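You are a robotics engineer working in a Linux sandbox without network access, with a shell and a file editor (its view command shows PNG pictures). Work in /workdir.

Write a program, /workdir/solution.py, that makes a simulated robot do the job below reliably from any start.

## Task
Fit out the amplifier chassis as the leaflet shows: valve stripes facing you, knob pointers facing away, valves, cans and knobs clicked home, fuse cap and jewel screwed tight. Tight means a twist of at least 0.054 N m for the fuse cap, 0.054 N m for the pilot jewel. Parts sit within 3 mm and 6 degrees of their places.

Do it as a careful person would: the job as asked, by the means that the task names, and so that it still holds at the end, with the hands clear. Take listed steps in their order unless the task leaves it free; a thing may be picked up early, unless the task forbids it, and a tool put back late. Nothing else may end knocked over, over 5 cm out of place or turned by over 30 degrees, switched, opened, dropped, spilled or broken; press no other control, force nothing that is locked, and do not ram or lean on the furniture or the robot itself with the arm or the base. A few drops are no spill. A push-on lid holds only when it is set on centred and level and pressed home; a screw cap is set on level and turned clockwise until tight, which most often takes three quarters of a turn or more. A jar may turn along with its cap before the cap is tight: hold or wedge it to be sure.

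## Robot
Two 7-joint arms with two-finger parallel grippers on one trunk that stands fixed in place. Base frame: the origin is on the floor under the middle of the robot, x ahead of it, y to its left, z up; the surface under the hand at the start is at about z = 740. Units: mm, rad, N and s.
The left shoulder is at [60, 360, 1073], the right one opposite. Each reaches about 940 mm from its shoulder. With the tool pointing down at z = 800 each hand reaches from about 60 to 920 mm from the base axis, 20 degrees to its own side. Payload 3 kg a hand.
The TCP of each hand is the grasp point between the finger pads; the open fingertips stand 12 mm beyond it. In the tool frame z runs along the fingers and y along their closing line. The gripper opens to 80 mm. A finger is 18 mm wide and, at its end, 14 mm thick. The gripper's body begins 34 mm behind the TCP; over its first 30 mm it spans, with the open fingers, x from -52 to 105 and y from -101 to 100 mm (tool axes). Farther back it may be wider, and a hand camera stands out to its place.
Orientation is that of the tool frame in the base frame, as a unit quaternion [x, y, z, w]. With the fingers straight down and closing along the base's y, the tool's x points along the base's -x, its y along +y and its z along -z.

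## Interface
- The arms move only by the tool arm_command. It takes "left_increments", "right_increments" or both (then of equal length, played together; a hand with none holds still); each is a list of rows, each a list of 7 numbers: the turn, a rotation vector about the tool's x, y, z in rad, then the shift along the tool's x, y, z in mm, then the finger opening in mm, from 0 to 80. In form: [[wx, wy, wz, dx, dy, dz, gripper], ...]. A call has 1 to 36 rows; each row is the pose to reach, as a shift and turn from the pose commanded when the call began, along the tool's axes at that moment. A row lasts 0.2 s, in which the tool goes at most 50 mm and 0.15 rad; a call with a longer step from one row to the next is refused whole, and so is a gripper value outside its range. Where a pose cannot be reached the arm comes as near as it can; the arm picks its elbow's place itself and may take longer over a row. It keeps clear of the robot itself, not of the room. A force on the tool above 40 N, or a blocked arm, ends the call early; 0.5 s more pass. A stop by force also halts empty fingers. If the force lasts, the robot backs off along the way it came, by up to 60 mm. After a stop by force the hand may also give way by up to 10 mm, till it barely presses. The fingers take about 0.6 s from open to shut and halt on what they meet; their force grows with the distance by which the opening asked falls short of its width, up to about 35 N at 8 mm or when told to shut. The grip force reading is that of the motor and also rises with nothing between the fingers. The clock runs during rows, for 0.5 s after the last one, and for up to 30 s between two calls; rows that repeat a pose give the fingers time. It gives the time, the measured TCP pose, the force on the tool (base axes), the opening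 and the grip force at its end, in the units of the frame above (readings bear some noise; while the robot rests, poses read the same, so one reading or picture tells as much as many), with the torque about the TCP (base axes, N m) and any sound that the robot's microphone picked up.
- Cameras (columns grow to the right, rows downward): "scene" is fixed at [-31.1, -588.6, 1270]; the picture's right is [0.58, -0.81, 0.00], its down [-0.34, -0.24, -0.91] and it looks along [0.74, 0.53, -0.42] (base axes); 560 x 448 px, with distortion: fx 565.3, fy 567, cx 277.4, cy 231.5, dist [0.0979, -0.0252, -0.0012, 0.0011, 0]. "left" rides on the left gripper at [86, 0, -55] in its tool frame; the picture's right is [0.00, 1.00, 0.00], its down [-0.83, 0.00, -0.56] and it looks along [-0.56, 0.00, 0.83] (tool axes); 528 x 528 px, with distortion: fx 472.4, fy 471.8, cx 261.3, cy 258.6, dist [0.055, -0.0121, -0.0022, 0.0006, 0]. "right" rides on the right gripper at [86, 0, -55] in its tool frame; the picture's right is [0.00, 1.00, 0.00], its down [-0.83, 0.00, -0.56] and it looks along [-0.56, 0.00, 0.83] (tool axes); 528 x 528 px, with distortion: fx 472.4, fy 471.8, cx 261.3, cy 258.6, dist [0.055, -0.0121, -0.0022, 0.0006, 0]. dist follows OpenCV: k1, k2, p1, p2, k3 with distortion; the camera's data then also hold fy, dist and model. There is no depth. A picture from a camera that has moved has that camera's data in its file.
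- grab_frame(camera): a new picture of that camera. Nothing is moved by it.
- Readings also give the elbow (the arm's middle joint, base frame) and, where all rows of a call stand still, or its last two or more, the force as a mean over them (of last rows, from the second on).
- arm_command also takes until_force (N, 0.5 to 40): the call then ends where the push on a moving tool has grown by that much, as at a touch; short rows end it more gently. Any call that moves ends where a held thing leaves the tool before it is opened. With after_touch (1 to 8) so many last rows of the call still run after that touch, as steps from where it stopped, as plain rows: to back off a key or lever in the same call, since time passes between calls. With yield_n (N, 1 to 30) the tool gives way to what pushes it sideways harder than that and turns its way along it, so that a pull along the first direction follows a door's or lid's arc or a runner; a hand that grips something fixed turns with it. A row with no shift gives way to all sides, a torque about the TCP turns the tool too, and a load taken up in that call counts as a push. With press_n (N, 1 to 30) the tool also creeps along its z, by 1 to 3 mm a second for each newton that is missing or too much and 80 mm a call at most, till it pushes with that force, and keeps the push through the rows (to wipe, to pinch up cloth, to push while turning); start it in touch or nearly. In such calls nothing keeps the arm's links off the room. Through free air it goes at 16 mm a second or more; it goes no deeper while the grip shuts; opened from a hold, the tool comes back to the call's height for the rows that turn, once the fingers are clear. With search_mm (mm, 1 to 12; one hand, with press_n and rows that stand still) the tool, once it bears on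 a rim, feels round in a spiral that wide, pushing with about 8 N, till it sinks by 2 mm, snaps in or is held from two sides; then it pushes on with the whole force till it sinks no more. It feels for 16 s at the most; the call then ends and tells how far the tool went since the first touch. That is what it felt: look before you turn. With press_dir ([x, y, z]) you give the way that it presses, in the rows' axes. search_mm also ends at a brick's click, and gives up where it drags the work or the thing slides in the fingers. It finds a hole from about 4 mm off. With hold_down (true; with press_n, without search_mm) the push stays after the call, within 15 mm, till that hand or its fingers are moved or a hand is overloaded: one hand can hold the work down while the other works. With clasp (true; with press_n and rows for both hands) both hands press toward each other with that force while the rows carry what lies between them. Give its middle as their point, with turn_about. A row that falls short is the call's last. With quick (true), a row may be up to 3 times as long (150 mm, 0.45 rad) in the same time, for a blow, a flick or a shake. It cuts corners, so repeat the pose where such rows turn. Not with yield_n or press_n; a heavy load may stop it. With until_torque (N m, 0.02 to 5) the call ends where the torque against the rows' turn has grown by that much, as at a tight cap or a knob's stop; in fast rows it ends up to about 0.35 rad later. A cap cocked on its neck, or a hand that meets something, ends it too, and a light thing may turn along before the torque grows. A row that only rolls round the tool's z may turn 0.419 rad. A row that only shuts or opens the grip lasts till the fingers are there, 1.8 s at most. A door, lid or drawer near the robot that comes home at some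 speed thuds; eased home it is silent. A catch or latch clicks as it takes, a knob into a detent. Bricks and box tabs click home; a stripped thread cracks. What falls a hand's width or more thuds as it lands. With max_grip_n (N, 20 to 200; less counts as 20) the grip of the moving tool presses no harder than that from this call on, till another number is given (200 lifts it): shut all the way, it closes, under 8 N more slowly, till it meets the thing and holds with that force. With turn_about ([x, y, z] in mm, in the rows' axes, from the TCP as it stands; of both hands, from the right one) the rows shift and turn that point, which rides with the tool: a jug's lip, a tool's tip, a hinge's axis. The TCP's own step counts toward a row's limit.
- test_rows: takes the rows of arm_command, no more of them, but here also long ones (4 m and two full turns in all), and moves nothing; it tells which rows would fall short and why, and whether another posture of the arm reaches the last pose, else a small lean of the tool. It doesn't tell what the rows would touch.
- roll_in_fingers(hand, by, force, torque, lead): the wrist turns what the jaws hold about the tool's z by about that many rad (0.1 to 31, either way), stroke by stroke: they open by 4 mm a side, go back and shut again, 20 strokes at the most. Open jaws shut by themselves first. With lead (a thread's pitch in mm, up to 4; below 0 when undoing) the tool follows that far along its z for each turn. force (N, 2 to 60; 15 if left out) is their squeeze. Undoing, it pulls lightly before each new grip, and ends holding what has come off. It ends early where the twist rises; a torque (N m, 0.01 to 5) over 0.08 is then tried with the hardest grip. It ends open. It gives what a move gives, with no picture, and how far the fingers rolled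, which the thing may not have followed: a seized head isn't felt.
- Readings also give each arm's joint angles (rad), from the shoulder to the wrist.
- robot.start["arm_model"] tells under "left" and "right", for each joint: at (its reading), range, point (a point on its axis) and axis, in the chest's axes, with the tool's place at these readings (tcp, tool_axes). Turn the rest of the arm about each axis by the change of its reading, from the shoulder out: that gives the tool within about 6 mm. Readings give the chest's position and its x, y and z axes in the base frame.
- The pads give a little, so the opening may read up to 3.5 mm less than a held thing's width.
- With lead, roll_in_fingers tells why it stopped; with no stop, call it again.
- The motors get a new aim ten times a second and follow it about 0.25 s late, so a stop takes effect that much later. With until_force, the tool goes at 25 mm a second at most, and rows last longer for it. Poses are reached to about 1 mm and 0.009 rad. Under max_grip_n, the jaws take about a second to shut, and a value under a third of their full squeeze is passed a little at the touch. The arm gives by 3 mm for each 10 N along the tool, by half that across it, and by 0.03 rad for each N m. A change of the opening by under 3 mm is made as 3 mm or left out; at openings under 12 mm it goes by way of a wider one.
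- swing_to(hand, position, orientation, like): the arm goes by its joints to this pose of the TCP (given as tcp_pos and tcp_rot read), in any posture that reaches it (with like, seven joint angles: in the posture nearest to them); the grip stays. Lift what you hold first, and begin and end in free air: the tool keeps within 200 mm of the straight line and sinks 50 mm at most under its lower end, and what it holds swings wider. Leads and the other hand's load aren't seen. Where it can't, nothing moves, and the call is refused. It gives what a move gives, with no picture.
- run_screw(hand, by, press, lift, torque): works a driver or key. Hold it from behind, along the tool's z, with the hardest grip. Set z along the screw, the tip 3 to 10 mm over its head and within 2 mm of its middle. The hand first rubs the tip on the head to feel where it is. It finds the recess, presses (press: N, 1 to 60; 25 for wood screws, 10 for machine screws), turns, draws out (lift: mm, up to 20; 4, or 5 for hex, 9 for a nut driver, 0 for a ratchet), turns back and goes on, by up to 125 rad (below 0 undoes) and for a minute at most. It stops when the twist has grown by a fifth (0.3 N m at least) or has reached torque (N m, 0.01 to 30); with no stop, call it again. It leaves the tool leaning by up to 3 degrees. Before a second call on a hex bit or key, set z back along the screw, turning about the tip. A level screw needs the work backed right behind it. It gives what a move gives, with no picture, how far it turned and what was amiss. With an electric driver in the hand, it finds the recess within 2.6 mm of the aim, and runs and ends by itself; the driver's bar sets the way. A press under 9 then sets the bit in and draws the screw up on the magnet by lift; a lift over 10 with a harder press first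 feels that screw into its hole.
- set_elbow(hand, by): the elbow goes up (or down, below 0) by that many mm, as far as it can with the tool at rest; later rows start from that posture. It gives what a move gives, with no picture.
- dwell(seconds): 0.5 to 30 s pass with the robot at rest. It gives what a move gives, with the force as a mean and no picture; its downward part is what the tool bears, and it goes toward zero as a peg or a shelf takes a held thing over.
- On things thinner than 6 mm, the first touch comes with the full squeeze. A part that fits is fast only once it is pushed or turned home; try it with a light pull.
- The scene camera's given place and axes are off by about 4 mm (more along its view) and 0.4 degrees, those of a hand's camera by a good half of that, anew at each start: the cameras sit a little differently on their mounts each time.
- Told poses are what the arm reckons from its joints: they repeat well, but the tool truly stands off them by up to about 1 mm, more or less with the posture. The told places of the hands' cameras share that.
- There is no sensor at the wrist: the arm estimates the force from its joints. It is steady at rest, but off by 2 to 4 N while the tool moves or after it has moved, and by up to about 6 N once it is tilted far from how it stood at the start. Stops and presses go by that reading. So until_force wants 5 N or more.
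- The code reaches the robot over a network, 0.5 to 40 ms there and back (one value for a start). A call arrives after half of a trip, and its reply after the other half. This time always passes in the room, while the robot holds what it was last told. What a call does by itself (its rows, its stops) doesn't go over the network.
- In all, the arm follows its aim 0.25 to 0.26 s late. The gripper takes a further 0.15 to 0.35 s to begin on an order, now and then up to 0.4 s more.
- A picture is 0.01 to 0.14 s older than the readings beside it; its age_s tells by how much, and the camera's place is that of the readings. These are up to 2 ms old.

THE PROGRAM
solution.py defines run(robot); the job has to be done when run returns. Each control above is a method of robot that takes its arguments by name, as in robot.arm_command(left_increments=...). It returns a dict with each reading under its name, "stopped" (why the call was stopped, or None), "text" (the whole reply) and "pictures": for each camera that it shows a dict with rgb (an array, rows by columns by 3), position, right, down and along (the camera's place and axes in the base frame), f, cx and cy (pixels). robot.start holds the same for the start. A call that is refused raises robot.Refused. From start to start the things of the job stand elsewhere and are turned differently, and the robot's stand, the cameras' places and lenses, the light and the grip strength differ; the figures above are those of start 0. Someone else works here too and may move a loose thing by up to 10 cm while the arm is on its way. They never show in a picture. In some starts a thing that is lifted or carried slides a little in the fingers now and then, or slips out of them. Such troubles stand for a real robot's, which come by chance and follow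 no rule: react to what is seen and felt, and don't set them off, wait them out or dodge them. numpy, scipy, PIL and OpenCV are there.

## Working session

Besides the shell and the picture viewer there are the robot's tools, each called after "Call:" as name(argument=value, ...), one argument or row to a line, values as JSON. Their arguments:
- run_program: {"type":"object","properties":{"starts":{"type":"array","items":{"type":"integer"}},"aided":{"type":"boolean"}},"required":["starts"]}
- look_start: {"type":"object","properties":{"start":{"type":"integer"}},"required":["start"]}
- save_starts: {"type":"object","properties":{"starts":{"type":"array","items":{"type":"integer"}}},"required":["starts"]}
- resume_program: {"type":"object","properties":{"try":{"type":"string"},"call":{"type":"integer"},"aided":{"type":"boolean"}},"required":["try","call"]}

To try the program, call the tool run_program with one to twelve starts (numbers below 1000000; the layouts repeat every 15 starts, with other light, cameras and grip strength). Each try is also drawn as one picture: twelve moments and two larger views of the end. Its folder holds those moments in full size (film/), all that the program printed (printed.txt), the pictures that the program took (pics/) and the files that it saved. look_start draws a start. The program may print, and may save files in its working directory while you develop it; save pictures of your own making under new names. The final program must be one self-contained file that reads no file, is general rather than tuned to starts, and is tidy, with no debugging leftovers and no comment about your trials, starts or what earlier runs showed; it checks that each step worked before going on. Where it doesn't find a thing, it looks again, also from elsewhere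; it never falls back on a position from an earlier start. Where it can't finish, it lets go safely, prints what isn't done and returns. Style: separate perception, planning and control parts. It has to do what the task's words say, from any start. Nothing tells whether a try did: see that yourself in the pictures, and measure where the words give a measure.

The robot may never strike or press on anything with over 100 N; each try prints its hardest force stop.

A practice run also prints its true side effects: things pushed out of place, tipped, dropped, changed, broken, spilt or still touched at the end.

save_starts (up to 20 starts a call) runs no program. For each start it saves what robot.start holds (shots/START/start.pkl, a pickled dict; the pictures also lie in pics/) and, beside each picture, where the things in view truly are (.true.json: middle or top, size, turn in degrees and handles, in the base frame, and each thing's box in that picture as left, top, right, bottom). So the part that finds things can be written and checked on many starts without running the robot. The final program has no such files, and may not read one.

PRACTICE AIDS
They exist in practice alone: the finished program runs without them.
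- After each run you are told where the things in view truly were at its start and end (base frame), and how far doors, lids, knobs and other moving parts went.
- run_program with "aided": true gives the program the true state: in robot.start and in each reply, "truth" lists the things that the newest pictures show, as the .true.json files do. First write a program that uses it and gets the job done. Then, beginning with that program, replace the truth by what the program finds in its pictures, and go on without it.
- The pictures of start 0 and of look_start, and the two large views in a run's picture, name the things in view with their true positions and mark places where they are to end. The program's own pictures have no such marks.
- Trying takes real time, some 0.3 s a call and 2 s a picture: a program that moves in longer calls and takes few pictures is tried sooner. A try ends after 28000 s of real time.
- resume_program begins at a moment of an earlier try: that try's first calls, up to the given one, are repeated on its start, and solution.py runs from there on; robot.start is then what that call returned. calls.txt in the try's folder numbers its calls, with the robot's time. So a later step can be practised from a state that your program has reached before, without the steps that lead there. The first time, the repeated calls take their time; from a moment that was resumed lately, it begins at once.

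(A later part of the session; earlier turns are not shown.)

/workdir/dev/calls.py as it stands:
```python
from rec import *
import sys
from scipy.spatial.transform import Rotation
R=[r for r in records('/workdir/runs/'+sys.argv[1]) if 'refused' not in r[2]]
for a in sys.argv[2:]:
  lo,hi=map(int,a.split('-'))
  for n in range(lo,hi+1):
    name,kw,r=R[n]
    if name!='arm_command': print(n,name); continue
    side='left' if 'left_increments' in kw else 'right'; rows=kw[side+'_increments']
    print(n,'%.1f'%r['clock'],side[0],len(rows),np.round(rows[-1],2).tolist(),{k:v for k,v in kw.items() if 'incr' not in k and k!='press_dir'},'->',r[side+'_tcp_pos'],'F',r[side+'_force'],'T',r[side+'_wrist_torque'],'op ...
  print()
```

```bash
cd /workdir && cat dev/src/30_view.py dev/src/32_fit.py
```

```text
# =============================================================================
# Perception: pictures and the chassis
# =============================================================================

def lookup(image, pixels):
    """Bilinear samples of an image at pixels (any shape by 2)."""
    flat = np.nan_to_num(pixels.reshape(-1, 2)).astype(np.float32)
    padded = np.pad(flat, ((0, -len(flat) % 512 + 512), (0, 0))).reshape(-1, 512, 2)
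    values = cv2.remap(image, padded, None, cv2.INTER_LINEAR, borderMode=cv2.BORDER_REPLICATE)
    return values.reshape((-1,) + image.shape[2:])[:len(flat)].reshape(pixels.shape[:-1] + image.shape[2:])


def blur(image, sigma):
    return cv2.GaussianBlur(image, (0, 0), sigma)


class View:
    """A picture, the pose of the hand that took it, and the solids that may hide things in it."""

    def __init__(self, picture, tool, mount, hands=(), fixed=(), mat_tone=None):
        self.rgb = picture["rgb"].astype(np.float32)
        self.grey = np.log(self.rgb.mean(2) + 8)
        self.focal = np.array([picture["f"], picture["fy"]], float)
        self.centre = np.array([picture["cx"], picture["cy"]], float)
        self.lens = np.array(picture["dist"], float)
        self.tool, self.mount, self.hands, self.fixed = tool, mount, list(hands), list(fixed)
        self.smoothed, self.mat_tone = {}, mat_tone

    def smooth(self, sigma):
        sigma = round(sigma * 2) / 2
        if sigma not in self.smoothed:
            self.smoothed[sigma] = blur(self.rgb, sigma)
        return self.smoothed[sigma]

    @property
    def pose(self):
        return self.tool @ self.mount

    @property
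    def eye(self):
        return origin(self.pose)

    def project(self, points, pose=None):
        pose = self.pose if pose is None else pose
        local = (points - origin(pose)) @ pose[:3, :3]
        x, y = np.clip(np.moveaxis(local[..., :2] / np.maximum(local[..., 2:], 1e-3), -1, 0), -1, 1)
        k1, k2, p1, p2, k3 = self.lens
        r2 = x * x + y * y
        radial = 1 + r2 * (k1 + r2 * (k2 + r2 * k3))
        bent = [x * radial + 2 * p1 * x * y + p2 * (r2 + 2 * x * x), y * radial + p1 * (r2 + 2 * y * y) + 2 * p2 * x * y]
        return np.stack(bent, -1) * self.focal + self.centre

    def shows(self, points, others=()):
        """Which points lie inside the picture and behind none of the solids."""
        pixels = self.project(points)
        shown = np.all((pixels > 3) & (pixels < np.array(self.grey.shape[::-1]) - 4), -1)
        for solid in [*self.hands, *self.fixed, *others]:
            shown &= ~solid.blocks(self.eye, points)
        return shown

    def covered_by(self, solids, grow=0):
        """A mask of the pixels on which the solids lie."""
        mask = np.zeros(self.grey.shape, np.uint8)
        for solid in solids:
            points = solid.surface(max(solid.half.max() / 10, 4))
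            points = points[(points - self.eye) @ axis(self.pose) > 15]
            if len(points) > 2:
                cv2.fillConvexPoly(mask, cv2.convexHull(np.round(self.project(points)).astype(np.int32)), 1)
        return cv2.dilate(mask, np.ones((2 * grow + 1,) * 2)) > 0

    @cached_property
    def tones(self):
        """For each pixel: log brightness, red against green, and green against blue."""
        red, green, blue = np.moveaxis(np.log(self.smooth(1.0) + 4), 2, 0)
        return np.stack([(red + green + blue) / 3, red - green, green - blue], 2)

    def plan_view(self, image, pose, half, step):
        """The image as it lies on a square of a pose's xy plane: rows along x, columns along y."""
        ticks = np.arange(-half, half + step / 2, step)
        points = apply(pose, np.stack(grid(ticks, ticks, [0]), -1)).reshape(len(ticks), len(ticks), 3)
        return lookup(image, self.project(points)), ticks, points


def circle(radius, degrees):
    angles = np.radians(degrees)
    return radius * np.stack([np.cos(angles), np.sin(angles), 0 * angles], -1)


@dataclass
class Landmark:
    """A ring of dots on the chassis: the pin holes of a socket or the dial round a shaft."""
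    centre: np.ndarray
    dots: np.ndarray
    dot_radius: float
    sign: int

    def response(self, patch, step):
        """How well the ring fits round each pixel of a plan view of the grey image."""
        size = self.dot_radius / step
        spots = self.sign * (blur(patch, 0.6 * size) - blur(patch, 1.4 * size))
        each = np.sort([ndimage.shift(spots, -dot[:2] / step, order=1) for dot in self.dots], 0)
        return each.mean(0), each[1]


PIN_HOLES = circle(8.75, np.arange(22.5, 360, 45))
DIAL_DOTS = circle(15.0, np.arange(-135, 136, 33.75))
LANDMARKS = ([Landmark(np.array([x, y, SOCKET_TOP]), PIN_HOLES, 1.6, -1) for x, y in SOCKETS]
             + [Landmark(np.array([x, y, DECK_PRINT]), DIAL_DOTS, 1.0, 1) for x, y in SHAFTS])


def find_chassis(view, around):
    """The rough pose of the chassis from the pattern of its sockets, or None."""
    step, socket = 1.0, LANDMARKS[0]
    plane = shift(around[0], around[1], TABLE_HEIGHT - TABLE_LEVEL + SOCKET_TOP)
    patch, ticks, points = view.plan_view(view.grey, plane, 300, step)
    holes = blur(patch, 7 / step) - blur(patch, 2.5 / step)
    pins = blur(patch, 1.4 * socket.dot_radius / step) - blur(patch, 0.6 * socket.dot_radius / step)
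    ring = np.mean([ndimage.shift(pins, dot[:2] / step, order=1) for dot in circle(8.75, np.arange(0, 360, 15))], 0)
    likely = np.clip(np.minimum(holes / 0.25, ring / 0.025), 0, 1) * view.shows(points)
    likely = blur(cv2.dilate(likely.astype(np.float32), np.ones((5, 5))), 1.0)
    best_score, best = 0, None
    for yaw in np.arange(-24, 24.1, 1.0):
        spots = apply(turn(Z, yaw), np.c_[SOCKETS, np.zeros(len(SOCKETS))])
        score = sum(np.roll(likely, -np.round(spot[:2] / step).astype(int), (0, 1)) for spot in spots)
        if score.max() > best_score:
            row, column = np.unravel_index(score.argmax(), score.shape)
            best_score, best = score.max(), plane @ shift(ticks[row], ticks[column], -SOCKET_TOP) @ turn(Z, yaw)
    return best if best_score > 4.2 else None


def sight_landmarks(view, chassis, search, others=()):
    """Landmarks seen within some mm of where they are expected: chassis points and their pixels."""
    step, found = 0.33, []
    for mark in LANDMARKS:
        place = chassis @ shift(*mark.centre)
        if view.shows(apply(place, mark.dots * 1.15), others).sum() < len(mark.dots):
            continue
        patch, ticks, _ = view.plan_view(view.grey, place, length(mark.dots[0]) + search + 4, step)
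        mean, weakest = mark.response(patch, step)
        inside = np.maximum.outer(abs(ticks), abs(ticks)) <= search
        peak = np.array(np.unravel_index(np.argmax(np.where(inside, mean + weakest, -np.inf)), mean.shape))
        peak += np.array(np.unravel_index(mean[peak[0] - 1:peak[0] + 2, peak[1] - 1:peak[1] + 2].argmax(), (3, 3))) - 1
        if weakest[tuple(peak)] < max(0.02, 0.35 * mean[tuple(peak)]):
            continue
        lines = (mean[peak[0] - 1:peak[0] + 2, peak[1]], mean[peak[0], peak[1] - 1:peak[1] + 2])
        fine = [np.clip((a - c) / (2 * min(a - 2 * b + c, -1e-9)), -1, 1) for a, b, c in lines]
        found.append(np.r_[mark.centre, view.project(apply(place, np.r_[ticks[peak] + np.array(fine) * step, 0]))])
    found = np.reshape(found, (-1, 5))
    return found[:, :3], found[:, 3:]


def calibrate(views, chassis):
    """The camera's true place on the hand, and the chassis as this arm reckons it."""
    sightings = [(view, *sight_landmarks(view, chassis, 7)) for view in views]
    sightings = [s for s in sightings if len(s[1]) >= 4]
    if len(sightings) < 3:
        return None

    def unpack(x):
        return CAMERA @ nudge(x[:6]), chassis @ nudge([*x[6:9], 0, 0, x[9]])

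    def misfit(x):
        mount, placed = unpack(x)
        errors = [view.project(apply(placed, points), view.tool @ mount) - pixels for view, points, pixels in sightings]
        return np.r_[np.concatenate(errors).ravel(), x[:3] / 2.5, x[3:6] / 0.25]

    fit = least_squares(misfit, np.zeros(10), loss="soft_l1")
    return unpack(fit.x) if np.median(abs(fit.fun)) < 1.0 else None



def locate_camera(view, others=()):
    """The small move that takes a hand from where it is reckoned to be to where it sees itself, or None."""
    points, pixels = sight_landmarks(view, np.eye(4), 4, others)
    if len(points) < 2:
        return None
    about = shift(*origin(view.tool))

    def correction(six):
        return about @ nudge(six) @ inverse(about)

    def misfit(six):
        errors = view.project(points, correction(six) @ view.pose) - pixels
        return np.r_[errors.ravel() / 0.2, six[:3] / 1.0, six[3:] / 0.2]

    fit = least_squares(misfit, np.zeros(6), loss="soft_l1")
    return correction(fit.x) if length(fit.x[:3]) < 4 else None


# =============================================================================
# Perception: fitting the shape of a part to pictures
# =============================================================================

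def contour(kind, eye):
    """Edges of a part as seen from a point in its frame: points, tangents, weights and styles."""
    bearing, distance = np.degrees(np.arctan2(eye[1], eye[0])), np.hypot(eye[0], eye[1]) + 1e-6
    pieces = []
    for r0, s0, r1, s1, weight in kind.sides:
        count = max(int(np.hypot(r1 - r0, s1 - s0) / 2.2), 2)
        along = (np.arange(count) + 0.7) / (count + 0.4)
        radii, heights = r0 + along * (r1 - r0), s0 + along * (s1 - s0)
        cosine = (radii + (r0 - r1) / (s1 - s0) * (heights - eye[2])) / distance
        for side in (-1, 1):
            outward = circle(1, bearing + side * np.degrees(np.arccos(np.clip(cosine, -1, 1))))
            pieces.append((outward * radii[:, None] + Z * heights[:, None], unit(outward * (r1 - r0) + Z * (s1 - s0)),
                           weight * (abs(cosine) < 1), np.full(count, STEP)))
    for radius, height, weight, style in kind.rims:
        angles = np.linspace(-180, 180, max(int(radius * 2.6), 16), endpoint=False)
        near = abs(angles) < 80 if style else np.ones(len(angles))
        pieces.append((circle(radius, bearing + angles) + Z * height, circle(1, bearing + angles + 90),
                       weight * near, np.full(len(angles), style)))
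    points, tangents, weights, styles = (np.concatenate(column) for column in zip(*pieces))
    weights = weights * length(np.cross(tangents, unit(points - eye)))
    keep = weights > 0.1
    for solid in kind.opaque:
        keep &= ~solid.blocks(eye, points)
    return points[keep], tangents[keep], weights[keep], styles[keep]


class EdgeMatch:
    """For each edge point of a part, the contrast in one view along a line across it."""

    def __init__(self, kind, pose, view, span, grain, others):
        points, tangents, weights, styles = contour(kind, apply(inverse(pose), view.eye))
        shown = view.shows(apply(pose, points), others)
        self.view, self.points, self.expected = view, points[shown], weights[shown]
        self.scale = view.focal[0] / length(apply(pose, kind.middle) - view.eye)
        world = apply(pose, self.points)
        self.pixels = view.project(world)
        along = unit(view.project(world + tangents[shown] @ pose[:3, :3].T * 0.3) - self.pixels)
        self.normals = along[:, ::-1] * [1, -1]
        width, reach = float(np.clip(grain * self.scale, 0.7, 3.0)), max(span * self.scale, 1.6)
        self.offsets = np.linspace(-reach, reach, 2 * int(np.clip(2 * reach / width, 6, 24)) + 1)
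        self.contrast = self.measure(along, styles[shown], width)
        self.strength = self.contrast / (self.contrast + 0.12)
        self.found, self.weights = self.nearest_edges()

    def measure(self, along, styles, width):
        image = self.view.smooth(width * 0.8)
        centres = self.pixels[:, None] + self.offsets[:, None] * self.normals[:, None]

        def colours(across):
            spots = centres + across * self.normals[:, None]
            return (lookup(image, spots + along[:, None] * 0.6 * self.scale)
                    + lookup(image, spots - along[:, None] * 0.6 * self.scale)) / 2

        before, after = colours(-width), colours(width)
        level = (before + after).mean(-1) / 2 + 25
        hues = [np.diff(np.log(side + 12), axis=-1) * [1.7, 1.0] for side in (before, after)]
        contrast = np.hypot((after - before).mean(-1) / level, length(hues[1] - hues[0]))
        if styles.any():
            flank = max(1.6, 1.1 * self.scale)
            middle, sign = colours(0).mean(-1), styles[:, None]
            rise = [sign * (middle - colours(side * flank).mean(-1)) for side in (-1, 1)]
            line = np.maximum(0.7 * np.minimum(*rise) + 0.3 * np.maximum(*rise), 0) * 1.6 / level
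            contrast = np.where(sign != 0, line, contrast)
        return contrast

    def nearest_edges(self):
        """For each point the offset (pixels) of the likeliest edge, and how much it counts."""
        contrast, offsets = self.contrast, self.offsets
        peak = (contrast[:, 1:-1] >= contrast[:, :-2]) & (contrast[:, 1:-1] > contrast[:, 2:])
        merit = peak * self.strength[:, 1:-1] * np.exp(-1.2 * (offsets[1:-1] / offsets[-1]) ** 2)
        rows, best = np.arange(len(merit)), merit.argmax(1) + 1
        a, b, c = (contrast[rows, best + i] for i in (-1, 0, 1))
        fine = np.clip((a - c) / (2 * np.minimum(a - 2 * b + c, -1e-9)), -1, 1)
        weights = self.expected * self.strength[rows, best] * (merit.max(1, initial=0) > 0)
        return offsets[best] + fine * (offsets[1] - offsets[0]), weights

    def moved(self, poses):
        """How far (pixels) the edge points lie along their lines, for a pose or a stack."""
        return np.sum((self.view.project(apply(poses, self.points)) - self.pixels) * self.normals, -1)

    def misfit(self, poses):
        """Distances (mm) of the edge points from their edges."""
        return (self.moved(poses) - self.found) / self.scale

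    def votes(self, shifts):
        """How much edge the points meet when they move along their lines by rows of pixels."""
        ridges = self.strength - 0.6 * ndimage.uniform_filter1d(self.strength, 9, axis=1)
        columns = np.clip(np.round((shifts - self.offsets[0]) / (self.offsets[1] - self.offsets[0])), 0, len(self.offsets) - 1)
        return ridges[np.arange(len(ridges)), columns.astype(int)] @ self.expected


def match_edges(kind, pose, views, span, grain, others):
    matches = [EdgeMatch(kind, pose, view, span, grain, others) for view in views]
    return [match for match in matches if len(match.points) > 5]


def search_edges(kind, pose, views, about, ranges, others=()):
    """The pose, among those on a grid of shifts and turns in a frame, that meets the most edges."""
    steps = np.stack(grid(*ranges), -1)
    used = np.flatnonzero(np.ptp(steps, axis=0) > 0)
    probes = about @ nudge(np.eye(6)[used] * 0.1) @ inverse(about) @ pose
    matches = match_edges(kind, pose, views, 1.4 * abs(steps[:, :3]).max(), 0.9, others)
    if not matches:
        return pose
    votes = sum(match.votes(steps[:, used] @ match.moved(probes) / 0.1) for match in matches)
    votes = votes * (1 - 0.04 * np.sum((steps[:, used] / abs(steps[:, used]).max(0)) ** 2, 1))
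    return about @ nudge(steps[votes.argmax()]) @ inverse(about) @ pose


def near_to(pose, kind, spread, tilt):
    """A prior: the part's middle lies within spread (mm, for x, y, z) and its axis within tilt of a pose."""
    def misfit(poses):
        moved = (apply(poses, kind.middle) - apply(pose, kind.middle)) / spread
        return np.concatenate([moved, (axis(poses) - axis(pose)) / np.radians(tilt)], -1)
    return misfit


def fit_edges(kind, pose, views, prior, spans=(2.5, 1.4, 0.8), others=()):
    """The pose that lays a part's edges on those of the views, and how well they agree (0 to 1)."""
    centre = shift(*kind.middle)
    probes = centre @ nudge(np.r_[np.zeros((1, 6)), np.eye(6)[:5] * 0.05]) @ inverse(centre)
    for span in spans:
        matches = match_edges(kind, pose, views, span, span / 5, others)
        if not matches:
            return pose, 0.0
        tolerance = np.concatenate([np.full(len(m.points), max(span / 3.5, 0.5 / m.scale)) for m in matches])
        weights = np.concatenate([m.weights for m in matches])
        for _ in range(4):
            errors = np.concatenate([m.misfit(pose @ probes) for m in matches], 1) / tolerance
            trust = weights / (1 + errors[0] ** 2) ** 2
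            errors = np.c_[errors * np.sqrt(trust / 3), prior(pose @ probes)]
            slopes = (errors[1:] - errors[0]).T / 0.05
            step = np.linalg.solve(slopes.T @ slopes + 1e-3 * np.eye(5), -slopes.T @ errors[0])
            pose = pose @ centre @ nudge([*step, 0]) @ inverse(centre)
    agreement = sum(m.weights @ np.exp(-(m.misfit(pose) / max(0.6, 0.9 / m.scale)) ** 2) for m in matches)
    return pose, agreement / sum(m.expected.sum() for m in matches)


def held_at(grip):
    """The point of a part's axis that lies between the pads, in the part's frame."""
    return apply(inverse(grip), Z * PAD_MIDDLE) * Z


def between_pads(kind, tool, grip):
    """A prior: the part lies near a grip, square to the pads and midway between them."""
    loose, station = near_to(tool @ grip, kind, 4.0, 8.0), held_at(grip)

    def misfit(poses):
        local = inverse(tool) @ poses
        return np.c_[loose(poses), apply(local, station)[:, 1] / 0.3, axis(local)[:, 1] / np.radians(0.8)]
    return misfit


def fit_in_hand(kind, tool, grip, view, reach=6.0):
    """The grip in which a view shows a held part, within some mm of the expected one, and the agreement.

    A view tells the distance of a short piece poorly: that is kept as expected, unless the part has clearly moved."""
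    shifts, swings = np.linspace(-reach, reach, 13), np.linspace(-1, 1, 11) * reach * 1.5
    pose = search_edges(kind, tool @ grip, [view], tool @ shift(z=PAD_MIDDLE), (shifts, [0], shifts, [0], swings, [0]))
    square = between_pads(kind, tool, inverse(tool) @ pose)
    pose, agreement = fit_edges(kind, pose, [view], square, (2.0, 1.2, 0.7))
    edges = contour(kind, apply(inverse(pose), view.eye))[0]
    edges = edges[view.shows(apply(pose, edges))]
    if len(edges) < 6:
        return grip, 0.0
    sight, station = unit(apply(pose, edges.mean(0)) - view.eye), held_at(grip)
    moved = apply(pose, station) - apply(tool @ grip, station)
    seen_within, expected_within = 0.5 if np.ptp(edges[:, 2]) > 50 else 2.0, 0.8 + length(np.cross(moved, sight))
    pose = shift(*-sight * (moved @ sight) / (1 + (expected_within / seen_within) ** 2)) @ pose
    depth = apply(pose, station) @ sight

    def prior(poses):
        return np.c_[square(poses), (apply(poses, station) @ sight - depth) / 0.1]

    return inverse(tool) @ fit_edges(kind, pose, [view], prior, (1.0, 0.6))[0], agreement


def track(kind, pose, view, others=()):
    """The pose of a part in a new view, a few mm at most from the expected one, and the agreement."""
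    shifts = np.linspace(-3, 3, 13)
    about = frame(view.pose[:3, :3], apply(pose, kind.middle))
    pose = search_edges(kind, pose, [view], about, (shifts, shifts, [0], [0], [0], [0]), others)
    return fit_edges(kind, pose, [view], near_to(pose, kind, 1.0, 1.5), (1.6, 1.0, 0.6), others)
```

```bash
cd /workdir && cat dev/src/34_find.py
```

```text
# =============================================================================
# Perception: finding loose parts
# =============================================================================

# Middles and spreads of tones, measured from the tone of the mat.
COLOURS = {
    "mat": ((-0.1, 0.0, 0.0), (0.6, 0.045, 0.05)),
    "wood": ((0.25, 0.38, 0.19), (0.45, 0.05, 0.06)),
    "floor": ((-0.7, 0.39, 0.05), (0.6, 0.055, 0.1)),
    "grey": ((0.1, 0.215, -0.09), (0.9, 0.05, 0.09)),
    "orange": ((0.2, 0.53, 0.68), (0.4, 0.07, 0.17)),
    "red": ((-0.2, 1.3, 0.03), (0.5, 0.3, 0.17)),
}


def measure_mat_tone(views):
    """The tone that one camera gives to the mat."""
    points = np.stack(grid(np.arange(-165, 150, 6), np.arange(-375, 376, 6), [MAT_LEVEL]), -1)
    tones = np.concatenate([lookup(view.tones, view.project(points[view.shows(points, CHASSIS)])) for view in views])
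    green = tones[tones[:, 1] < np.percentile(tones[:, 1], 20) + 0.08]
    return np.median(green, 0)


class Colours:
    """How strongly each pixel of a view speaks for (1) or against (-1) each colour of a part."""

    def __init__(self, view):
        self.view = view
        tones = view.tones - view.mat_tone.astype(np.float32)
        on_mat = length(tones[..., 1:]) < 0.05
        if on_mat.mean() > 0.03:
            tones[..., 0] -= np.clip(np.percentile(tones[on_mat, 0], 60), -0.4, 0.4)
        likely = {name: np.exp(-0.5 * np.sum(((tones - np.float32(middle)) / np.float32(spread)) ** 2, 2))
                  for name, (middle, spread) in COLOURS.items()}
        self.ground = likely["mat"] + likely["wood"] + likely["floor"]
        self.open = cv2.copyMakeBorder((~view.covered_by(view.hands, 4))[2:-2, 2:-2].astype(np.float32), 2, 2, 2, 2, cv2.BORDER_CONSTANT)
        plain = view.covered_by([LEAFLET, *STANDS, *view.fixed], 2)
        self.known = plain | (self.open == 0)
        found = {name: likely[name] / (likely[name] + self.ground + 0.02) for name in ("grey", "orange", "red")}
        found["dark"] = found["grey"] * np.clip((0.3 - tones[..., 0]) / 0.3, 0, 1)
        found["bright"] = found["grey"] * np.clip((tones[..., 0] - 0.0) / 0.35, 0, 1)
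        pixel_area = (length(view.eye - MAT_LEVEL * Z - view.eye * [1, 1, 0]) / axis(view.pose)[2] / view.focal[0]) ** 2
        for name in ("orange", "red"):
            labels = ndimage.label(blur(found[name], 2.0) > 0.4)[0]
            found[name][(np.bincount(labels.ravel())[labels] * pixel_area > 1800) & (labels > 0)] = 0
        self.evidence = {}
        for name, share in found.items():
            evidence = blur(2 * share - 1, 1.2)
            self.evidence[name] = self.open * np.where(plain & (name not in ("orange", "red")), np.minimum(evidence, 0), evidence)

    def explain(self, solids):
        """Pixels of a part that has been recognised speak for no other."""
        covered = self.view.covered_by(solids, 1)
        self.known |= self.view.covered_by(solids, 4)
        for evidence in self.evidence.values():
            evidence[covered] = np.minimum(evidence[covered], -0.2)


def silhouette(kind, poses, eye):
    """Patches of points on and just round a part, for a stack of poses: (colour, points, weights)."""
    along, sight = axis(poses), unit(eye - apply(poses, kind.middle))
    side = unit(np.cross(along, sight) + 1e-6)
    front = np.cross(side, along)
    cosine, sine = np.sum(along * sight, 1)[:, None], np.sum(front * sight, 1)[:, None]
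    facing, margin = np.where(cosine > 0, 1.0, -1.0), 2.5
    sky = 0.5 * np.arctan2(side[:, 2:], front[:, 2:] + 0.1)    # shiny flanks that face down mirror the ground

    def points(heights, across, forward):
        heights, across, forward = np.broadcast_arrays(heights, across, forward + 0 * sine)
        return (origin(poses)[:, None] + heights[..., None] * along[:, None] + across[..., None] * side[:, None]
                + forward[..., None] * front[:, None])

    patches, arc = [], np.radians([-42, -14, 14, 42])
    for radius, low, high, colour, outer, weight in kind.paint:
        stations = np.linspace(low + 2, high - 2, int((high - low) / 14) + 2)
        area = 50 * outer * (0.3 + 0.7 * sine)
        heights, angles = grid(stations, arc)
        patches.append((colour, points(heights, radius * np.sin(angles + sky), radius * np.cos(angles + sky)), weight * area))
        heights, signs = grid(stations, [-1, 1])
        patches.append((colour, points(heights, signs * (outer + margin), 0.0), -0.45 * area))
    for sign, band in ((1, max(kind.paint, key=lambda b: b[2])), (-1, min(kind.paint, key=lambda b: b[1]))):
        radius, low, high, colour, outer, weight = band
        end, disc = (high if sign > 0 else low), circle(0.7 * radius, np.arange(30, 360, 60))
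        patches.append((colour, points(end, disc[:, 0], disc[:, 1]), (60 if sign > 0 and kind is not CAN else 20) * outer * weight * np.maximum(sign * cosine, 0)))
        beyond, reach = (kind.length if sign > 0 else 0) + sign * margin * sine, outer + margin * abs(cosine)
        rim = points(beyond, reach * np.sin(1.3 * arc), -sign * facing * reach * np.cos(1.3 * arc))
        patches.append((colour, rim, -14 * outer + 0 * sine))
    return patches


def colour_score(kind, poses, colours):
    """How well the colours of the views agree with each pose (-1 to 1), and how many views show it."""
    total, seen = np.zeros(len(poses)), np.zeros(len(poses))
    for colour in colours:
        view = colour.view
        near = np.all(abs(view.project(apply(poses, kind.middle)) - view.centre) < view.centre + 20, 1)
        if not near.any():
            continue
        agree = shown = whole = 0
        for name, points, weight in silhouette(kind, poses[near], view.eye):
            pixels, weight = view.project(points), weight[:, 0]
            agree = agree + weight * lookup(colour.evidence[name], pixels).mean(1)
            shown = shown + abs(weight) * lookup(colour.open, pixels).mean(1)
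            whole = whole + abs(weight)
        clear = ~np.any([solid.blocks(view.eye, apply(poses[near], kind.middle) + 8 * Z) for solid in CHASSIS], 0)
        total[near] += clear * agree / whole
        seen[near] += clear * shown / whole
    return total / (seen + 0.25), seen


def support_gaps(kind, poses):
    """How far each half of a part floats above (or sinks into) what it could lie on."""
    gaps = np.min([solid.distance(kind.lowest_line(poses)) for solid in SUPPORTS], 0)
    upper = kind.profile[:, 1] > kind.length / 2
    return np.stack([gaps[..., ~upper].min(-1), gaps[..., upper].min(-1)], -1)


def set_on_ground(kind, poses):
    points = kind.lowest_line(poses)
    return shift(z=(ground_level(points) - points[..., 2]).max(-1)) @ poses


def colour_peaks(kind, colours, most):
    """Places where the views show a patch of the colour of a part's first band."""
    radius, low, high, name = kind.paint[0][:4]
    found = []
    for colour in colours:
        under = shift(*(colour.view.eye + axis(colour.view.pose) * (MAT_LEVEL - colour.view.eye[2]) / axis(colour.view.pose)[2]))
        patch, _, points = colour.view.plan_view(colour.evidence[name], shift(z=radius) @ under, 260, 2.0)
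        size = min(radius, high - low) / 2.0
        inner = blur(patch, 0.5 * size)
        merit = inner - 0.5 * blur(patch, 1.5 * size)
        crest = sum(merit == cv2.dilate(merit, np.ones(window)) for window in ((1, 5), (5, 1)))
        peaks = (crest >= (1 if high - low > 30 or name == "dark" else 2)) & (inner > 0.0)
        peaks &= (points[..., 0] > TABLE_EDGE - 50) & (points[..., 0] < 300) & (abs(points[..., 1]) < 600)
        rays = points[peaks] - colour.view.eye
        level = ground_level(points[peaks]) + radius
        found += list(zip(merit[peaks], colour.view.eye + rays * ((level - colour.view.eye[2]) / rays[:, 2])[:, None]))
    left, places = np.reshape([place for _, place in sorted(found, key=lambda peak: -peak[0])], (-1, 3)), []
    while len(left) and len(places) < most:
        places.append(left[0])
        left = left[length(left - left[0]) > 9]
    return np.reshape(places, (-1, 3))


def first_guesses(kind, colours):
    """Poses of a part lying, leaning or standing at the peaks of its colour."""
    places = colour_peaks(kind, colours, 120 if kind in (POWER, CAN) else 40)
    small = kind.family == "small"
    headings, tilts = grid(np.arange(0, 360, 30 if small else 15), (90, 42) if small else (90, 77, 103))
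    if kind.family != "valve":
        headings, tilts = np.r_[headings, 0], np.r_[tilts, 0]
    turned = turn(Z, headings) @ turn(Y, tilts) @ shift(z=-np.mean(kind.paint[0][1:3]))
    poses = set_on_ground(kind, (shift(*places.T)[:, None] @ turned).reshape(-1, 4, 4))
    return poses


def holder_poses(kind):
    holders = {"valve": RINGS, "fuse": [FUSE_STAND]}.get(kind.family, [])
    return np.reshape([shift(x, y, MAT_LEVEL + 1) for x, y in holders], (-1, 4, 4))


def distinct(kind, poses, scores, most, apart):
    """Indices of the best poses whose ends lie some way apart."""
    ends, chosen = apply(poses, np.array([0 * Z, kind.length * Z])), []
    for i in np.argsort(-scores):
        if not chosen or length(ends[chosen] - ends[i]).max(1).min() > apart:
            chosen.append(i)
            if len(chosen) == most:
                break
    return chosen


def stands(poses):
    return axis(poses)[..., 2] > 0.995


def unsteadiness(kind, poses):
    """0 for a part that rests by itself, 1 if something unknown would have to prop it, more off the table."""
    propped = np.tanh(np.maximum(support_gaps(kind, poses).max(-1) - 1, 0) / 3) * ~stands(poses)
    return propped + np.clip((TABLE_EDGE - kind.length / 5 - apply(poses, kind.middle)[..., 0]) / 3, 0, 9)


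def climb(kind, poses, colours):
    """Moves each pose, on the ground, to where the colours agree best with it."""
    along, across, swing, tip = grid(*[(0, -1, 1)] * 4)
    lever = np.degrees(2 / max(kind.length, 1.5 * kind.width))
    for size in (5, 3.5, 2.5, 1.5, 1):
        centred = frame_along(Z, axis(poses), apply(poses, kind.middle))[:, None]
        lying = ~stands(poses)[:, None]
        moves = shift(size * along, size * across) @ turn(Z, size * lever * swing) @ turn(Y, size * lever * tip * lying)
        moved = set_on_ground(kind, centred @ moves @ inverse(centred) @ poses[:, None])
        scores = colour_score(kind, moved.reshape(-1, 4, 4), colours)[0].reshape(len(poses), -1)
        scores -= 0.12 * unsteadiness(kind, moved)
        poses = moved[np.arange(len(poses)), scores.argmax(1)]
    return poses, scores.max(1)


def resting(kind, pose):
    """A prior: the part stays near a pose, and most likely touches what it lies on."""
    if stands(pose):
        return near_to(pose, kind, np.array([6.0, 6.0, 0.1]), 1.5 if kind.family == "valve" else 0.1)
    loose = near_to(pose, kind, np.array([6.0, 6.0, 4.0]), 12.0)
    return lambda poses: np.c_[loose(poses), 5 * np.tanh(support_gaps(kind, poses) / 2.5)]


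def upended(kind, pose):
    return pose @ shift(z=kind.length) @ FLIP


@dataclass(eq=False)
class Sighting:
    kind: Kind
    pose: np.ndarray
    colour: float
    edges: float
    seen: float

    @property
    def score(self):
        usual = stands(self.pose) == (self.kind is not CAN)
        return 0.5 * self.colour + self.edges + 0.05 * usual - 0.06 * unsteadiness(self.kind, self.pose)


def best_views(views, point, most):
    views = [view for view in views if view.shows(point[None])[0]]
    return sorted(views, key=lambda view: length(view.eye - point))[:most]


def settle(kind, pose, colours):
    """Fits a part's edges, starting from a pose, and rates the result."""
    views = best_views([colour.view for colour in colours], apply(pose, kind.middle) + 8 * Z, 3)
    shifts = np.linspace(-1, 1, 15) * np.clip(kind.length / 9, 4, 8)
    swings = [0] if stands(pose) else np.linspace(-1, 1, 9) * np.clip(600 / kind.length, 7, 20)
    about = frame_along(Z, axis(pose), apply(pose, kind.middle))
    pose = search_edges(kind, pose, views, about, (shifts, shifts, [0], [0], [0], swings))
    pose, edges = fit_edges(kind, pose, views, resting(kind, pose))
    colour, seen = colour_score(kind, pose[None], colours)
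    return Sighting(kind, pose, colour[0], edges, seen[0])


def sight_kind(kind, colours, expected, count):
    """Candidates for the parts of one kind, starting also from the poses where some are expected."""
    poses = [] if kind is FUSE else first_guesses(kind, colours)
    if len(poses):
        scores = colour_score(kind, poses, colours)[0] - 0.08 * unsteadiness(kind, poses)
        poses = poses[distinct(kind, poses, scores, 6 * count + 8, 12)]
        poses, scores = climb(kind, poses, colours)
        poses = [poses[i] for i in distinct(kind, poses, scores, 3 * count + 3, 8) if scores[i] > 0.12]
    if kind is POWER:
        poses = [*poses, *[upended(kind, pose) for pose in poses]]
    if kind.family == "small":
        poses = [*poses, *[set_on_ground(kind, shift(*apply(pose, kind.middle))) for pose in poses if not stands(pose)]]
    held = holder_poses(kind)
    held = held[colour_score(kind, held, colours)[0] > -0.1] if len(held) else held
    return [settle(kind, pose, colours) for pose in [*poses, *held, *expected]]


def overlap(a, b):
    """How deep two parts would reach into each other."""
    spine = apply(a.pose, np.linspace(0.15, 0.85, 7)[:, None] * Z * a.kind.length)
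    return a.kind.width / 2 - min(solid.at(b.pose).distance(spine).min() for solid in b.kind.body)


def find_parts(colours, counts, expected, thorough):
    """The best sightings that do not share their room, no more of each kind than there are.

    Large and plain ones are taken first.  A faint one counts where a part was expected, or in a thorough search."""
    def credible(sighting, floor):
        middle = apply(sighting.pose, sighting.kind.middle)
        awaited = any(part.kind is sighting.kind and length(part.middle - middle) < 15 for part in expected)
        return sighting.score > floor and (thorough or awaited or sighting.score > 0.66)

    chosen = []
    for kinds, floor in (([RECTIFIER, PREAMP, POWER, CAN], 0.52), ([JEWEL, KNOB, CAP], 0.52), (KINDS, 0.33)):
        wanted = counts if thorough or floor > 0.5 else {kind: sum(part.kind is kind for part in expected) for kind in kinds}
        missing = {kind: wanted[kind] - sum(c.kind is kind for c in chosen) for kind in kinds}
        sightings = [sighting for kind, count in missing.items() if count > 0
                     for sighting in sight_kind(kind, colours, [p.pose for p in expected if p.kind is kind], count)]
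        ALL.extend(sightings)  #D
        for sighting in sorted(sightings, key=lambda s: -s.score):
            if (credible(sighting, floor) and missing[sighting.kind] > 0
                    and all(max(overlap(sighting, c), overlap(c, sighting)) < 11 for c in chosen)):
                chosen.append(sighting)
                missing[sighting.kind] -= 1
                for colour in colours:
                    colour.explain([solid.at(sighting.pose) for solid in sighting.kind.body])
    return chosen
ALL=[]  #D
```

```bash
cd /workdir && cat rv.py calls.py; ls runs/ runs/011_start5 | head -50; grep -n "met something" -B8 runs/011_start5/log.txt | sed -n 1,70p | cut -c1-220
```

```text
runs/:
002_start0
003_start0
003_start1
004_start0
004_start15
005_start0
005_start15
005_start30
005_start45
005_start60
005_start75
006_start12
006_start27
006_start42
006_start57
006_start72
006_start87
007_start0
007_start12
007_start30
007_start57
007_start60
007_start87
008_start0
008_start1
008_start10
008_start11
008_start2
008_start3
008_start4
008_start5
008_start6
008_start7
008_start8
008_start9
009_start0
009_start8
010_start11
010_start3
010_start6
010_start7
010_start9
011_start0
011_start5
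011_start9

runs/011_start5:
calls.txt
film
573-[883 1349] SEATED rectifier valve at (-10, -56) agree 0.49 off [-0.4 -0.1  0. ] tilt 0.1 yaw 0.1
574-[883 1349]    mine rectifier [ -9.5 -55.9  45. ] ax [0.0, -0.0, 1.0] mk -180 | err [0.4 1.  0.2] true yaw -90.0 tilt 1 my tilt 0
575-[883 1349] ===== preamp valve at (-10, 140)
576-[887 1369] preamp valve at (-10, 140): the preamp valve has been moved
577-[891 1393]    mine preamp [-36.2 378.2 -38.3] ax [-0.46, -0.89, -0.01] mk ?62 | err [ 0.5  1.  -0.1] true yaw -27.0 tilt 91 my tilt 91
578-[891 1393] PICK ('left', 's18 p-105 r-0', np.float64(46.0), 'cost 2.6 effort 1.1')
579-[894 1405] track agree 0.63 colour 0.58 moved [-0.6 -0.8 -0.3]
580-[899 1410] descent short 14.8
581:[900 1411] preamp valve at (-10, 140): the fingers met something on their way to the preamp valve
582-[904 1426]    mine preamp [-36.1 378.1 -38.2] ax [-0.47, -0.88, -0.01] mk ?62 | err [ 0.6  0.9 -0.1] true yaw -27.0 tilt 91 my tilt 91
583-[904 1426] PICK ('left', 's24 p90 r180', np.float64(46.0), 'cost 2.7 effort 1.1')
584-[907 1441] track agree 0.54 colour 0.56 moved [-0.5  0.2 -0.8]
585-[912 1446] descent short 14.0
586:[913 1448] preamp valve at (-10, 140): the fingers met something on their way to the preamp valve
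587-[917 1466]    mine preamp [-36.5 378.2 -38.3] ax [-0.46, -0.89, -0.02] mk ?63 | err [ 0.1  1.  -0.1] true yaw -27.0 tilt 91 my tilt 91
588-[917 1466] PICK ('left', 's38 p-105 r-0', np.float64(46.0), 'cost 2.8 effort 1.2')
589-[920 1478] track agree 0.63 colour 0.51 moved [-0.2 -0.9 -0.1]
590-[925 1483] descent short 15.2
591:[926 1484] preamp valve at (-10, 140): the fingers met something on their way to the preamp valve
592-[930 1499]    mine preamp [-35.7 378.5 -38.5] ax [-0.48, -0.88, -0.01] mk ?61 | err [ 1.   1.2 -0.4] true yaw -28.0 tilt 91 my tilt 91
593-[930 1499] PICK ('left', 's38 p90 r180', np.float64(46.0), 'cost 3.3 effort 1.2')
594-[933 1512] track agree 0.60 colour 0.58 moved [-0.   0.8  0.4]
595-[936 1516] descent short 12.8
596:[937 1518] preamp valve at (-10, 140): the fingers met something on their way to the preamp valve
597-[941 1536]    mine preamp [-35.8 378.1 -38.5] ax [-0.46, -0.89, -0.01] mk ?64 | err [ 0.9  0.9 -0.3] true yaw -28.0 tilt 91 my tilt 91
598-[941 1536] PICK ('left', 's18 p120 r-180', np.float64(46.0), 'cost 3.3 effort 1.1')
599-[944 1549] track agree 0.69 colour 0.30 moved [-0.5 -1.1 -0. ]
600-[949 1554] descent short 14.9
601:[950 1555] preamp valve at (-10, 140): the fingers met something on their way to the preamp valve
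602-[954 1576]    mine preamp [-35.1 378.3 -38.2] ax [-0.48, -0.88, -0.02] mk ?62 | err [ 0.6  1.  -0.1] true yaw -28.0 tilt 91 my tilt 91
603-[954 1576] PICK ('left', 's31 p-135 r0', np.float64(46.0), 'cost 3.7 effort 1.1')
604-[957 1589] track agree 0.69 colour 0.61 moved [ 0.4  0.1 -0.4]
605-[962 1594] descent short 21.2
606:[963 1595] preamp valve at (-10, 140): the fingers met something on their way to the preamp valve
--
641-[1030 1695] pressed to -0.6 now -0.6 ['heard: snap'] [1.5 2.8 6.5]
642-[1033 1699] SEATED preamp valve at (-10, 140) agree 0.53 off [-1.2 -0.1  0.8] tilt 0.7 yaw -0.9
643-[1033 1699]    mine preamp [ -8.3 140.   39.8] ax [0.01, -0.0, 1.0] mk 179 | err [1.  0.9 0.9] true yaw -90.0 tilt 1 my tilt 1
644-[1033 1699] ===== preamp valve at (-10, 60)
645-[1037 1712]    mine preamp [-34.7 379.1 -38.5] ax [-0.5, -0.87, -0.0] mk ?60 | err [ 1.   0.8 -0.4] true yaw -29.0 tilt 90 my tilt 90
646-[1037 1712] PICK ('left', 's38 p120 r180', np.float64(46.0), 'cost 3.9 effort 1.1')
647-[1040 1732] track agree 0.69 colour 0.29 moved [-0.4 -1.5 -0.2]
648-[1043 1736] descent short 19.9
649:[1044 1737] preamp valve at (-10, 60): the fingers met something on their way to the preamp valve
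650-[1048 1752]    mine preamp [-34.7 378.8 -38.3] ax [-0.49, -0.87, -0.01] mk ?60 | err [-0.1  0.6 -0.1] true yaw -30.0 tilt 90 my tilt 91
651-[1048 1752] PICK ('left', 's31 p-90 r10', np.float64(46.0), 'cost 4.2 effort 1.2')
652-[1051 1765] track agree 0.64 colour 0.54 moved [ 0.1 -0.1 -0.9]
653-[1054 1769] descent short 21.2
654:[1055 1770] preamp valve at (-10, 60): the fingers met something on their way to the preamp valve
655-[1059 1782]    mine preamp [-34.2 378.9 -38.6] ax [-0.5, -0.86, -0.0] mk ?57 | err [ 0.5  0.7 -0.5] true yaw -30.0 tilt 90 my tilt 90
656-[1059 1782] PICK ('left', 's18 p-135 r10', np.float64(46.0), 'cost 4.3 effort 1.1')
657-[1062 1797] track agree 0.56 colour 0.59 moved [-0.1 -0.5  0.2]
658-[1069 1804] descent short 12.0
659:[1070 1806] preamp valve at (-10, 60): the fingers met something on their way to the preamp valve
660-[1074 1816]    mine preamp [-33.7 379.1 -38.5] ax [-0.51, -0.86, -0.01] mk ?55 | err [ 1.   0.9 -0.3] true yaw -30.0 tilt 90 my tilt 90
661-[1074 1816] PICK ('left', 's45 p-75 r-0', np.float64(46.0), 'cost 4.6 effort 2.2')
662-[1077 1833] track agree 0.65 colour 0.51 moved [ 0.2  0.1 -0.5]
663-[1082 1838] descent short 13.0
664:[1083 1840] preamp valve at (-10, 60): the fingers met something on their way to the preamp valve
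665-[1087 1851]    mine preamp [-33.7 379.5 -38.4] ax [-0.53, -0.85, 0.03] mk ?-121 | err [0.  1.2 0.7] true yaw -31.0 tilt 90 my tilt 89
666-[1087 1851] PICK ('left', 's18 p90 r180', np.float64(46.0), 'cost 4.5 effort 1.1')
667-[1090 1871] track agree 0.54 colour 0.56 moved [-0.5 -0.4  0.2]
668-[1095 1876] descent short 12.8
669:[1096 1878] preamp valve at (-10, 60): the fingers met something on their way to the preamp valve
670-[1100 1893]    mine preamp [-33.  379.5 -38.4] ax [-0.51, -0.86, -0.01] mk ?62 | err [0.7 1.3 0.8] true yaw -31.0 tilt 90 my tilt 90
671-[1100 1893] PICK ('left', 's18 p-90 r10', np.float64(46.0), 'cost 4.7 effort 1.2')
672-[1103 1906] track agree 0.64 colour 0.57 moved [ 0.  -0.2 -1. ]
673-[1108 1911] descent short 19.5
674:[1109 1912] preamp valve at (-10, 60): the fingers met something on their way to the preamp valve
675-[1113 1924]    mine preamp [-32.9 379.7 -38.6] ax [-0.52, -0.85, -0.0] mk ?62 | err [0.8 1.5 0.6] true yaw -31.0 tilt 90 my tilt 90cat: rv.py: No such file or directory
cat: calls.py: No such file or directory
```

```bash
cd /workdir && ls dev; cat dev/rv.py dev/calls.py dev/build.py dev/rundet.sh; ls runs/011_start5 | head; ls runs/011_start5/pics | sed -n 1,5p
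```

```text
base0.py
build.py
calls.py
debug.py
ds.py
exp1.py
exp2.py
exp3.py
layouts.py
lib.py
mkset.py
mont.py
names.py
rec.py
rundet.sh
rv.py
src
t_cal.py
t_cal2.py
t_cal3.py
t_cal4.py
t_cal5.py
t_clut.py
t_col.py
t_dbg.py
t_det.py
t_ev.py
t_geo.py
t_hand.py
t_hand2.py
t_hand3.py
t_jw.py
t_label.py
t_model.py
t_model2.py
t_mos.py
t_plan.py
t_press.py
t_ref.py
t_sect.py
t_show.py
t_touch.py
t_tp.py
t_unwrap.py
t_why.py
vis.py
wire.py
from ds import *
import json,functools
class Shot:
    def __init__(s,d,meta,pic,truth): s.__dict__.update(meta); s.dir=d; s.pic=pic; s.truth=truth or []
    def view(s):
        p=dict(s.pic); p['rgb']=cv2.imread(s.file)[:,:,::-1].copy()
        hands=[f.at(s.tool) for f in fingers(s.opening)]+hand_solids(*s.other)
        return View(p,s.tool,s.mount,hands,CHASSIS,s.mat_tone)
    def true(s,name,near):
        T=[t for t in s.truth if t['name']==name]
        if not T: return None
        t=dict(min(T,key=lambda t:length(apply(s.base,np.array(t['centre'],float))-near))); t['c']=apply(s.base,np.array(t['centre'],float))
        C=[c for c in s.truth if c['name']=='amplifier chassis']
        if C: t['cc']=apply(turn(Z,heading(s.base)),np.array(t['centre'])-C[0]['centre'])+[-2,0,6]
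        return t
@functools.cache
def run_shots(d):
    d=d if d.startswith('/') else '/workdir/runs/'+d; out={}; last=None
    files=[f for f in sorted(glob.glob(d+'/pics/*.png'),key=lambda f:int(os.path.basename(f).split('_')[0])) if not os.path.basename(f).startswith('000_')]
    for name,kw,r in records(d):
        if name=='grab_frame': last=r
        if name=='view': out[r['n']]=Shot(d,r,last['pictures'][r['side']],last.get('truth')); out[r['n']].file=files[len(out)-1]; assert r['side'] in out[r['n']].file
    return out
def draw(v,kind,pose,size=528,col=(0,255,0),mark=True):
    im=(255*(np.clip(v.rgb,0,255)/255)**0.75).astype(np.uint8).copy()
    if pose is not None:
        P=apply(pose,contour(kind,apply(inverse(pose),v.eye))[0])
        for u in v.project(P)[v.shows(P)]: cv2.circle(im,(int(u[0]+.5),int(u[1]+.5)),1,col,-1)
        if mark:
            u=v.project(apply(pose,np.array([17,0,12.]) if kind.family=='valve' else np.array([13,0,18.]))); cv2.circle(im,(int(u[0]),int(u[1])),4,(255,0,255),1)
    return cv2.resize(im,(size,size),interpolation=cv2.INTER_AREA)
def label(im,t): cv2.putText(im,str(t),(4,14),0,0.45,(255,255,0),1); return im
if __name__=='__main__':
    import sys
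    size=int(sys.argv[1]); cols=int(sys.argv[2]); ims=[]
    for a in sys.argv[3:]:
        if 'start' in a: S=run_shots(a); continue
        s=S[int(a)]; v=s.view(); k=p=None
        if s.held: k=KN[s.held[0][1]]; p=s.held[0][3]@s.held[0][2]
        ims.append(label(draw(v,k,p,size),f'{a} {s.side}'))
    save('/workdir/tmp/m.png',tile(ims,cols))
from rec import *
import sys
from scipy.spatial.transform import Rotation
R=[r for r in records('/workdir/runs/'+sys.argv[1]) if 'refused' not in r[2]]
for a in sys.argv[2:]:
  lo,hi=map(int,a.split('-'))
  for n in range(lo,hi+1):
    name,kw,r=R[n]
    if name!='arm_command': print(n,name); continue
    side='left' if 'left_increments' in kw else 'right'; rows=kw[side+'_increments']
    print(n,'%.1f'%r['clock'],side[0],len(rows),np.round(rows[-1],2).tolist(),{k:v for k,v in kw.items() if 'incr' not in k and k!='press_dir'},'->',r[side+'_tcp_pos'],'F',r[side+'_force'],'T',r[side+'_wrist_torque'],'op',r[side+'_opening'],(r['stopped'] or '')[:25],[l for l in r['text'].split('\n') if l.startswith(('heard','the '))] or '')
  print()
import sys,glob
# build.py [final | extra files...]  -> solution.py ; always writes dev/lib.py (importable)
src=''.join(open(f).read() for f in sorted(glob.glob('/workdir/dev/src/*.py')))
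open('/workdir/dev/lib.py','w').write(src)
a=sys.argv[1:]
if a==['lib']: sys.exit()
if a==['final']: src=''.join(l for l in src.splitlines(True) if not l.rstrip().endswith('#D'))
else:
    src+=''.join('\n'+open(f).read() for f in a)+open('/workdir/dev/debug.py').read()
open('/workdir/solution.py','w').write(src.rstrip()+'\n')
compile(src,'s','exec'); print(len(src.splitlines()),'lines')
python3 build.py lib; export OMP_NUM_THREADS=1; python3 t_det.py 0 1 2 3 4 5 > ../tmp/a.txt & python3 t_det.py 6 7 8 9 10 11 > ../tmp/b.txt; wait; cat ../tmp/a.txt ../tmp/b.txt
calls.txt
film
film.png
log.txt
pics
printed.txt
rec.pkl
solution.py
000_left.json
000_left.png
000_right.json
000_right.png
000_scene.json
```

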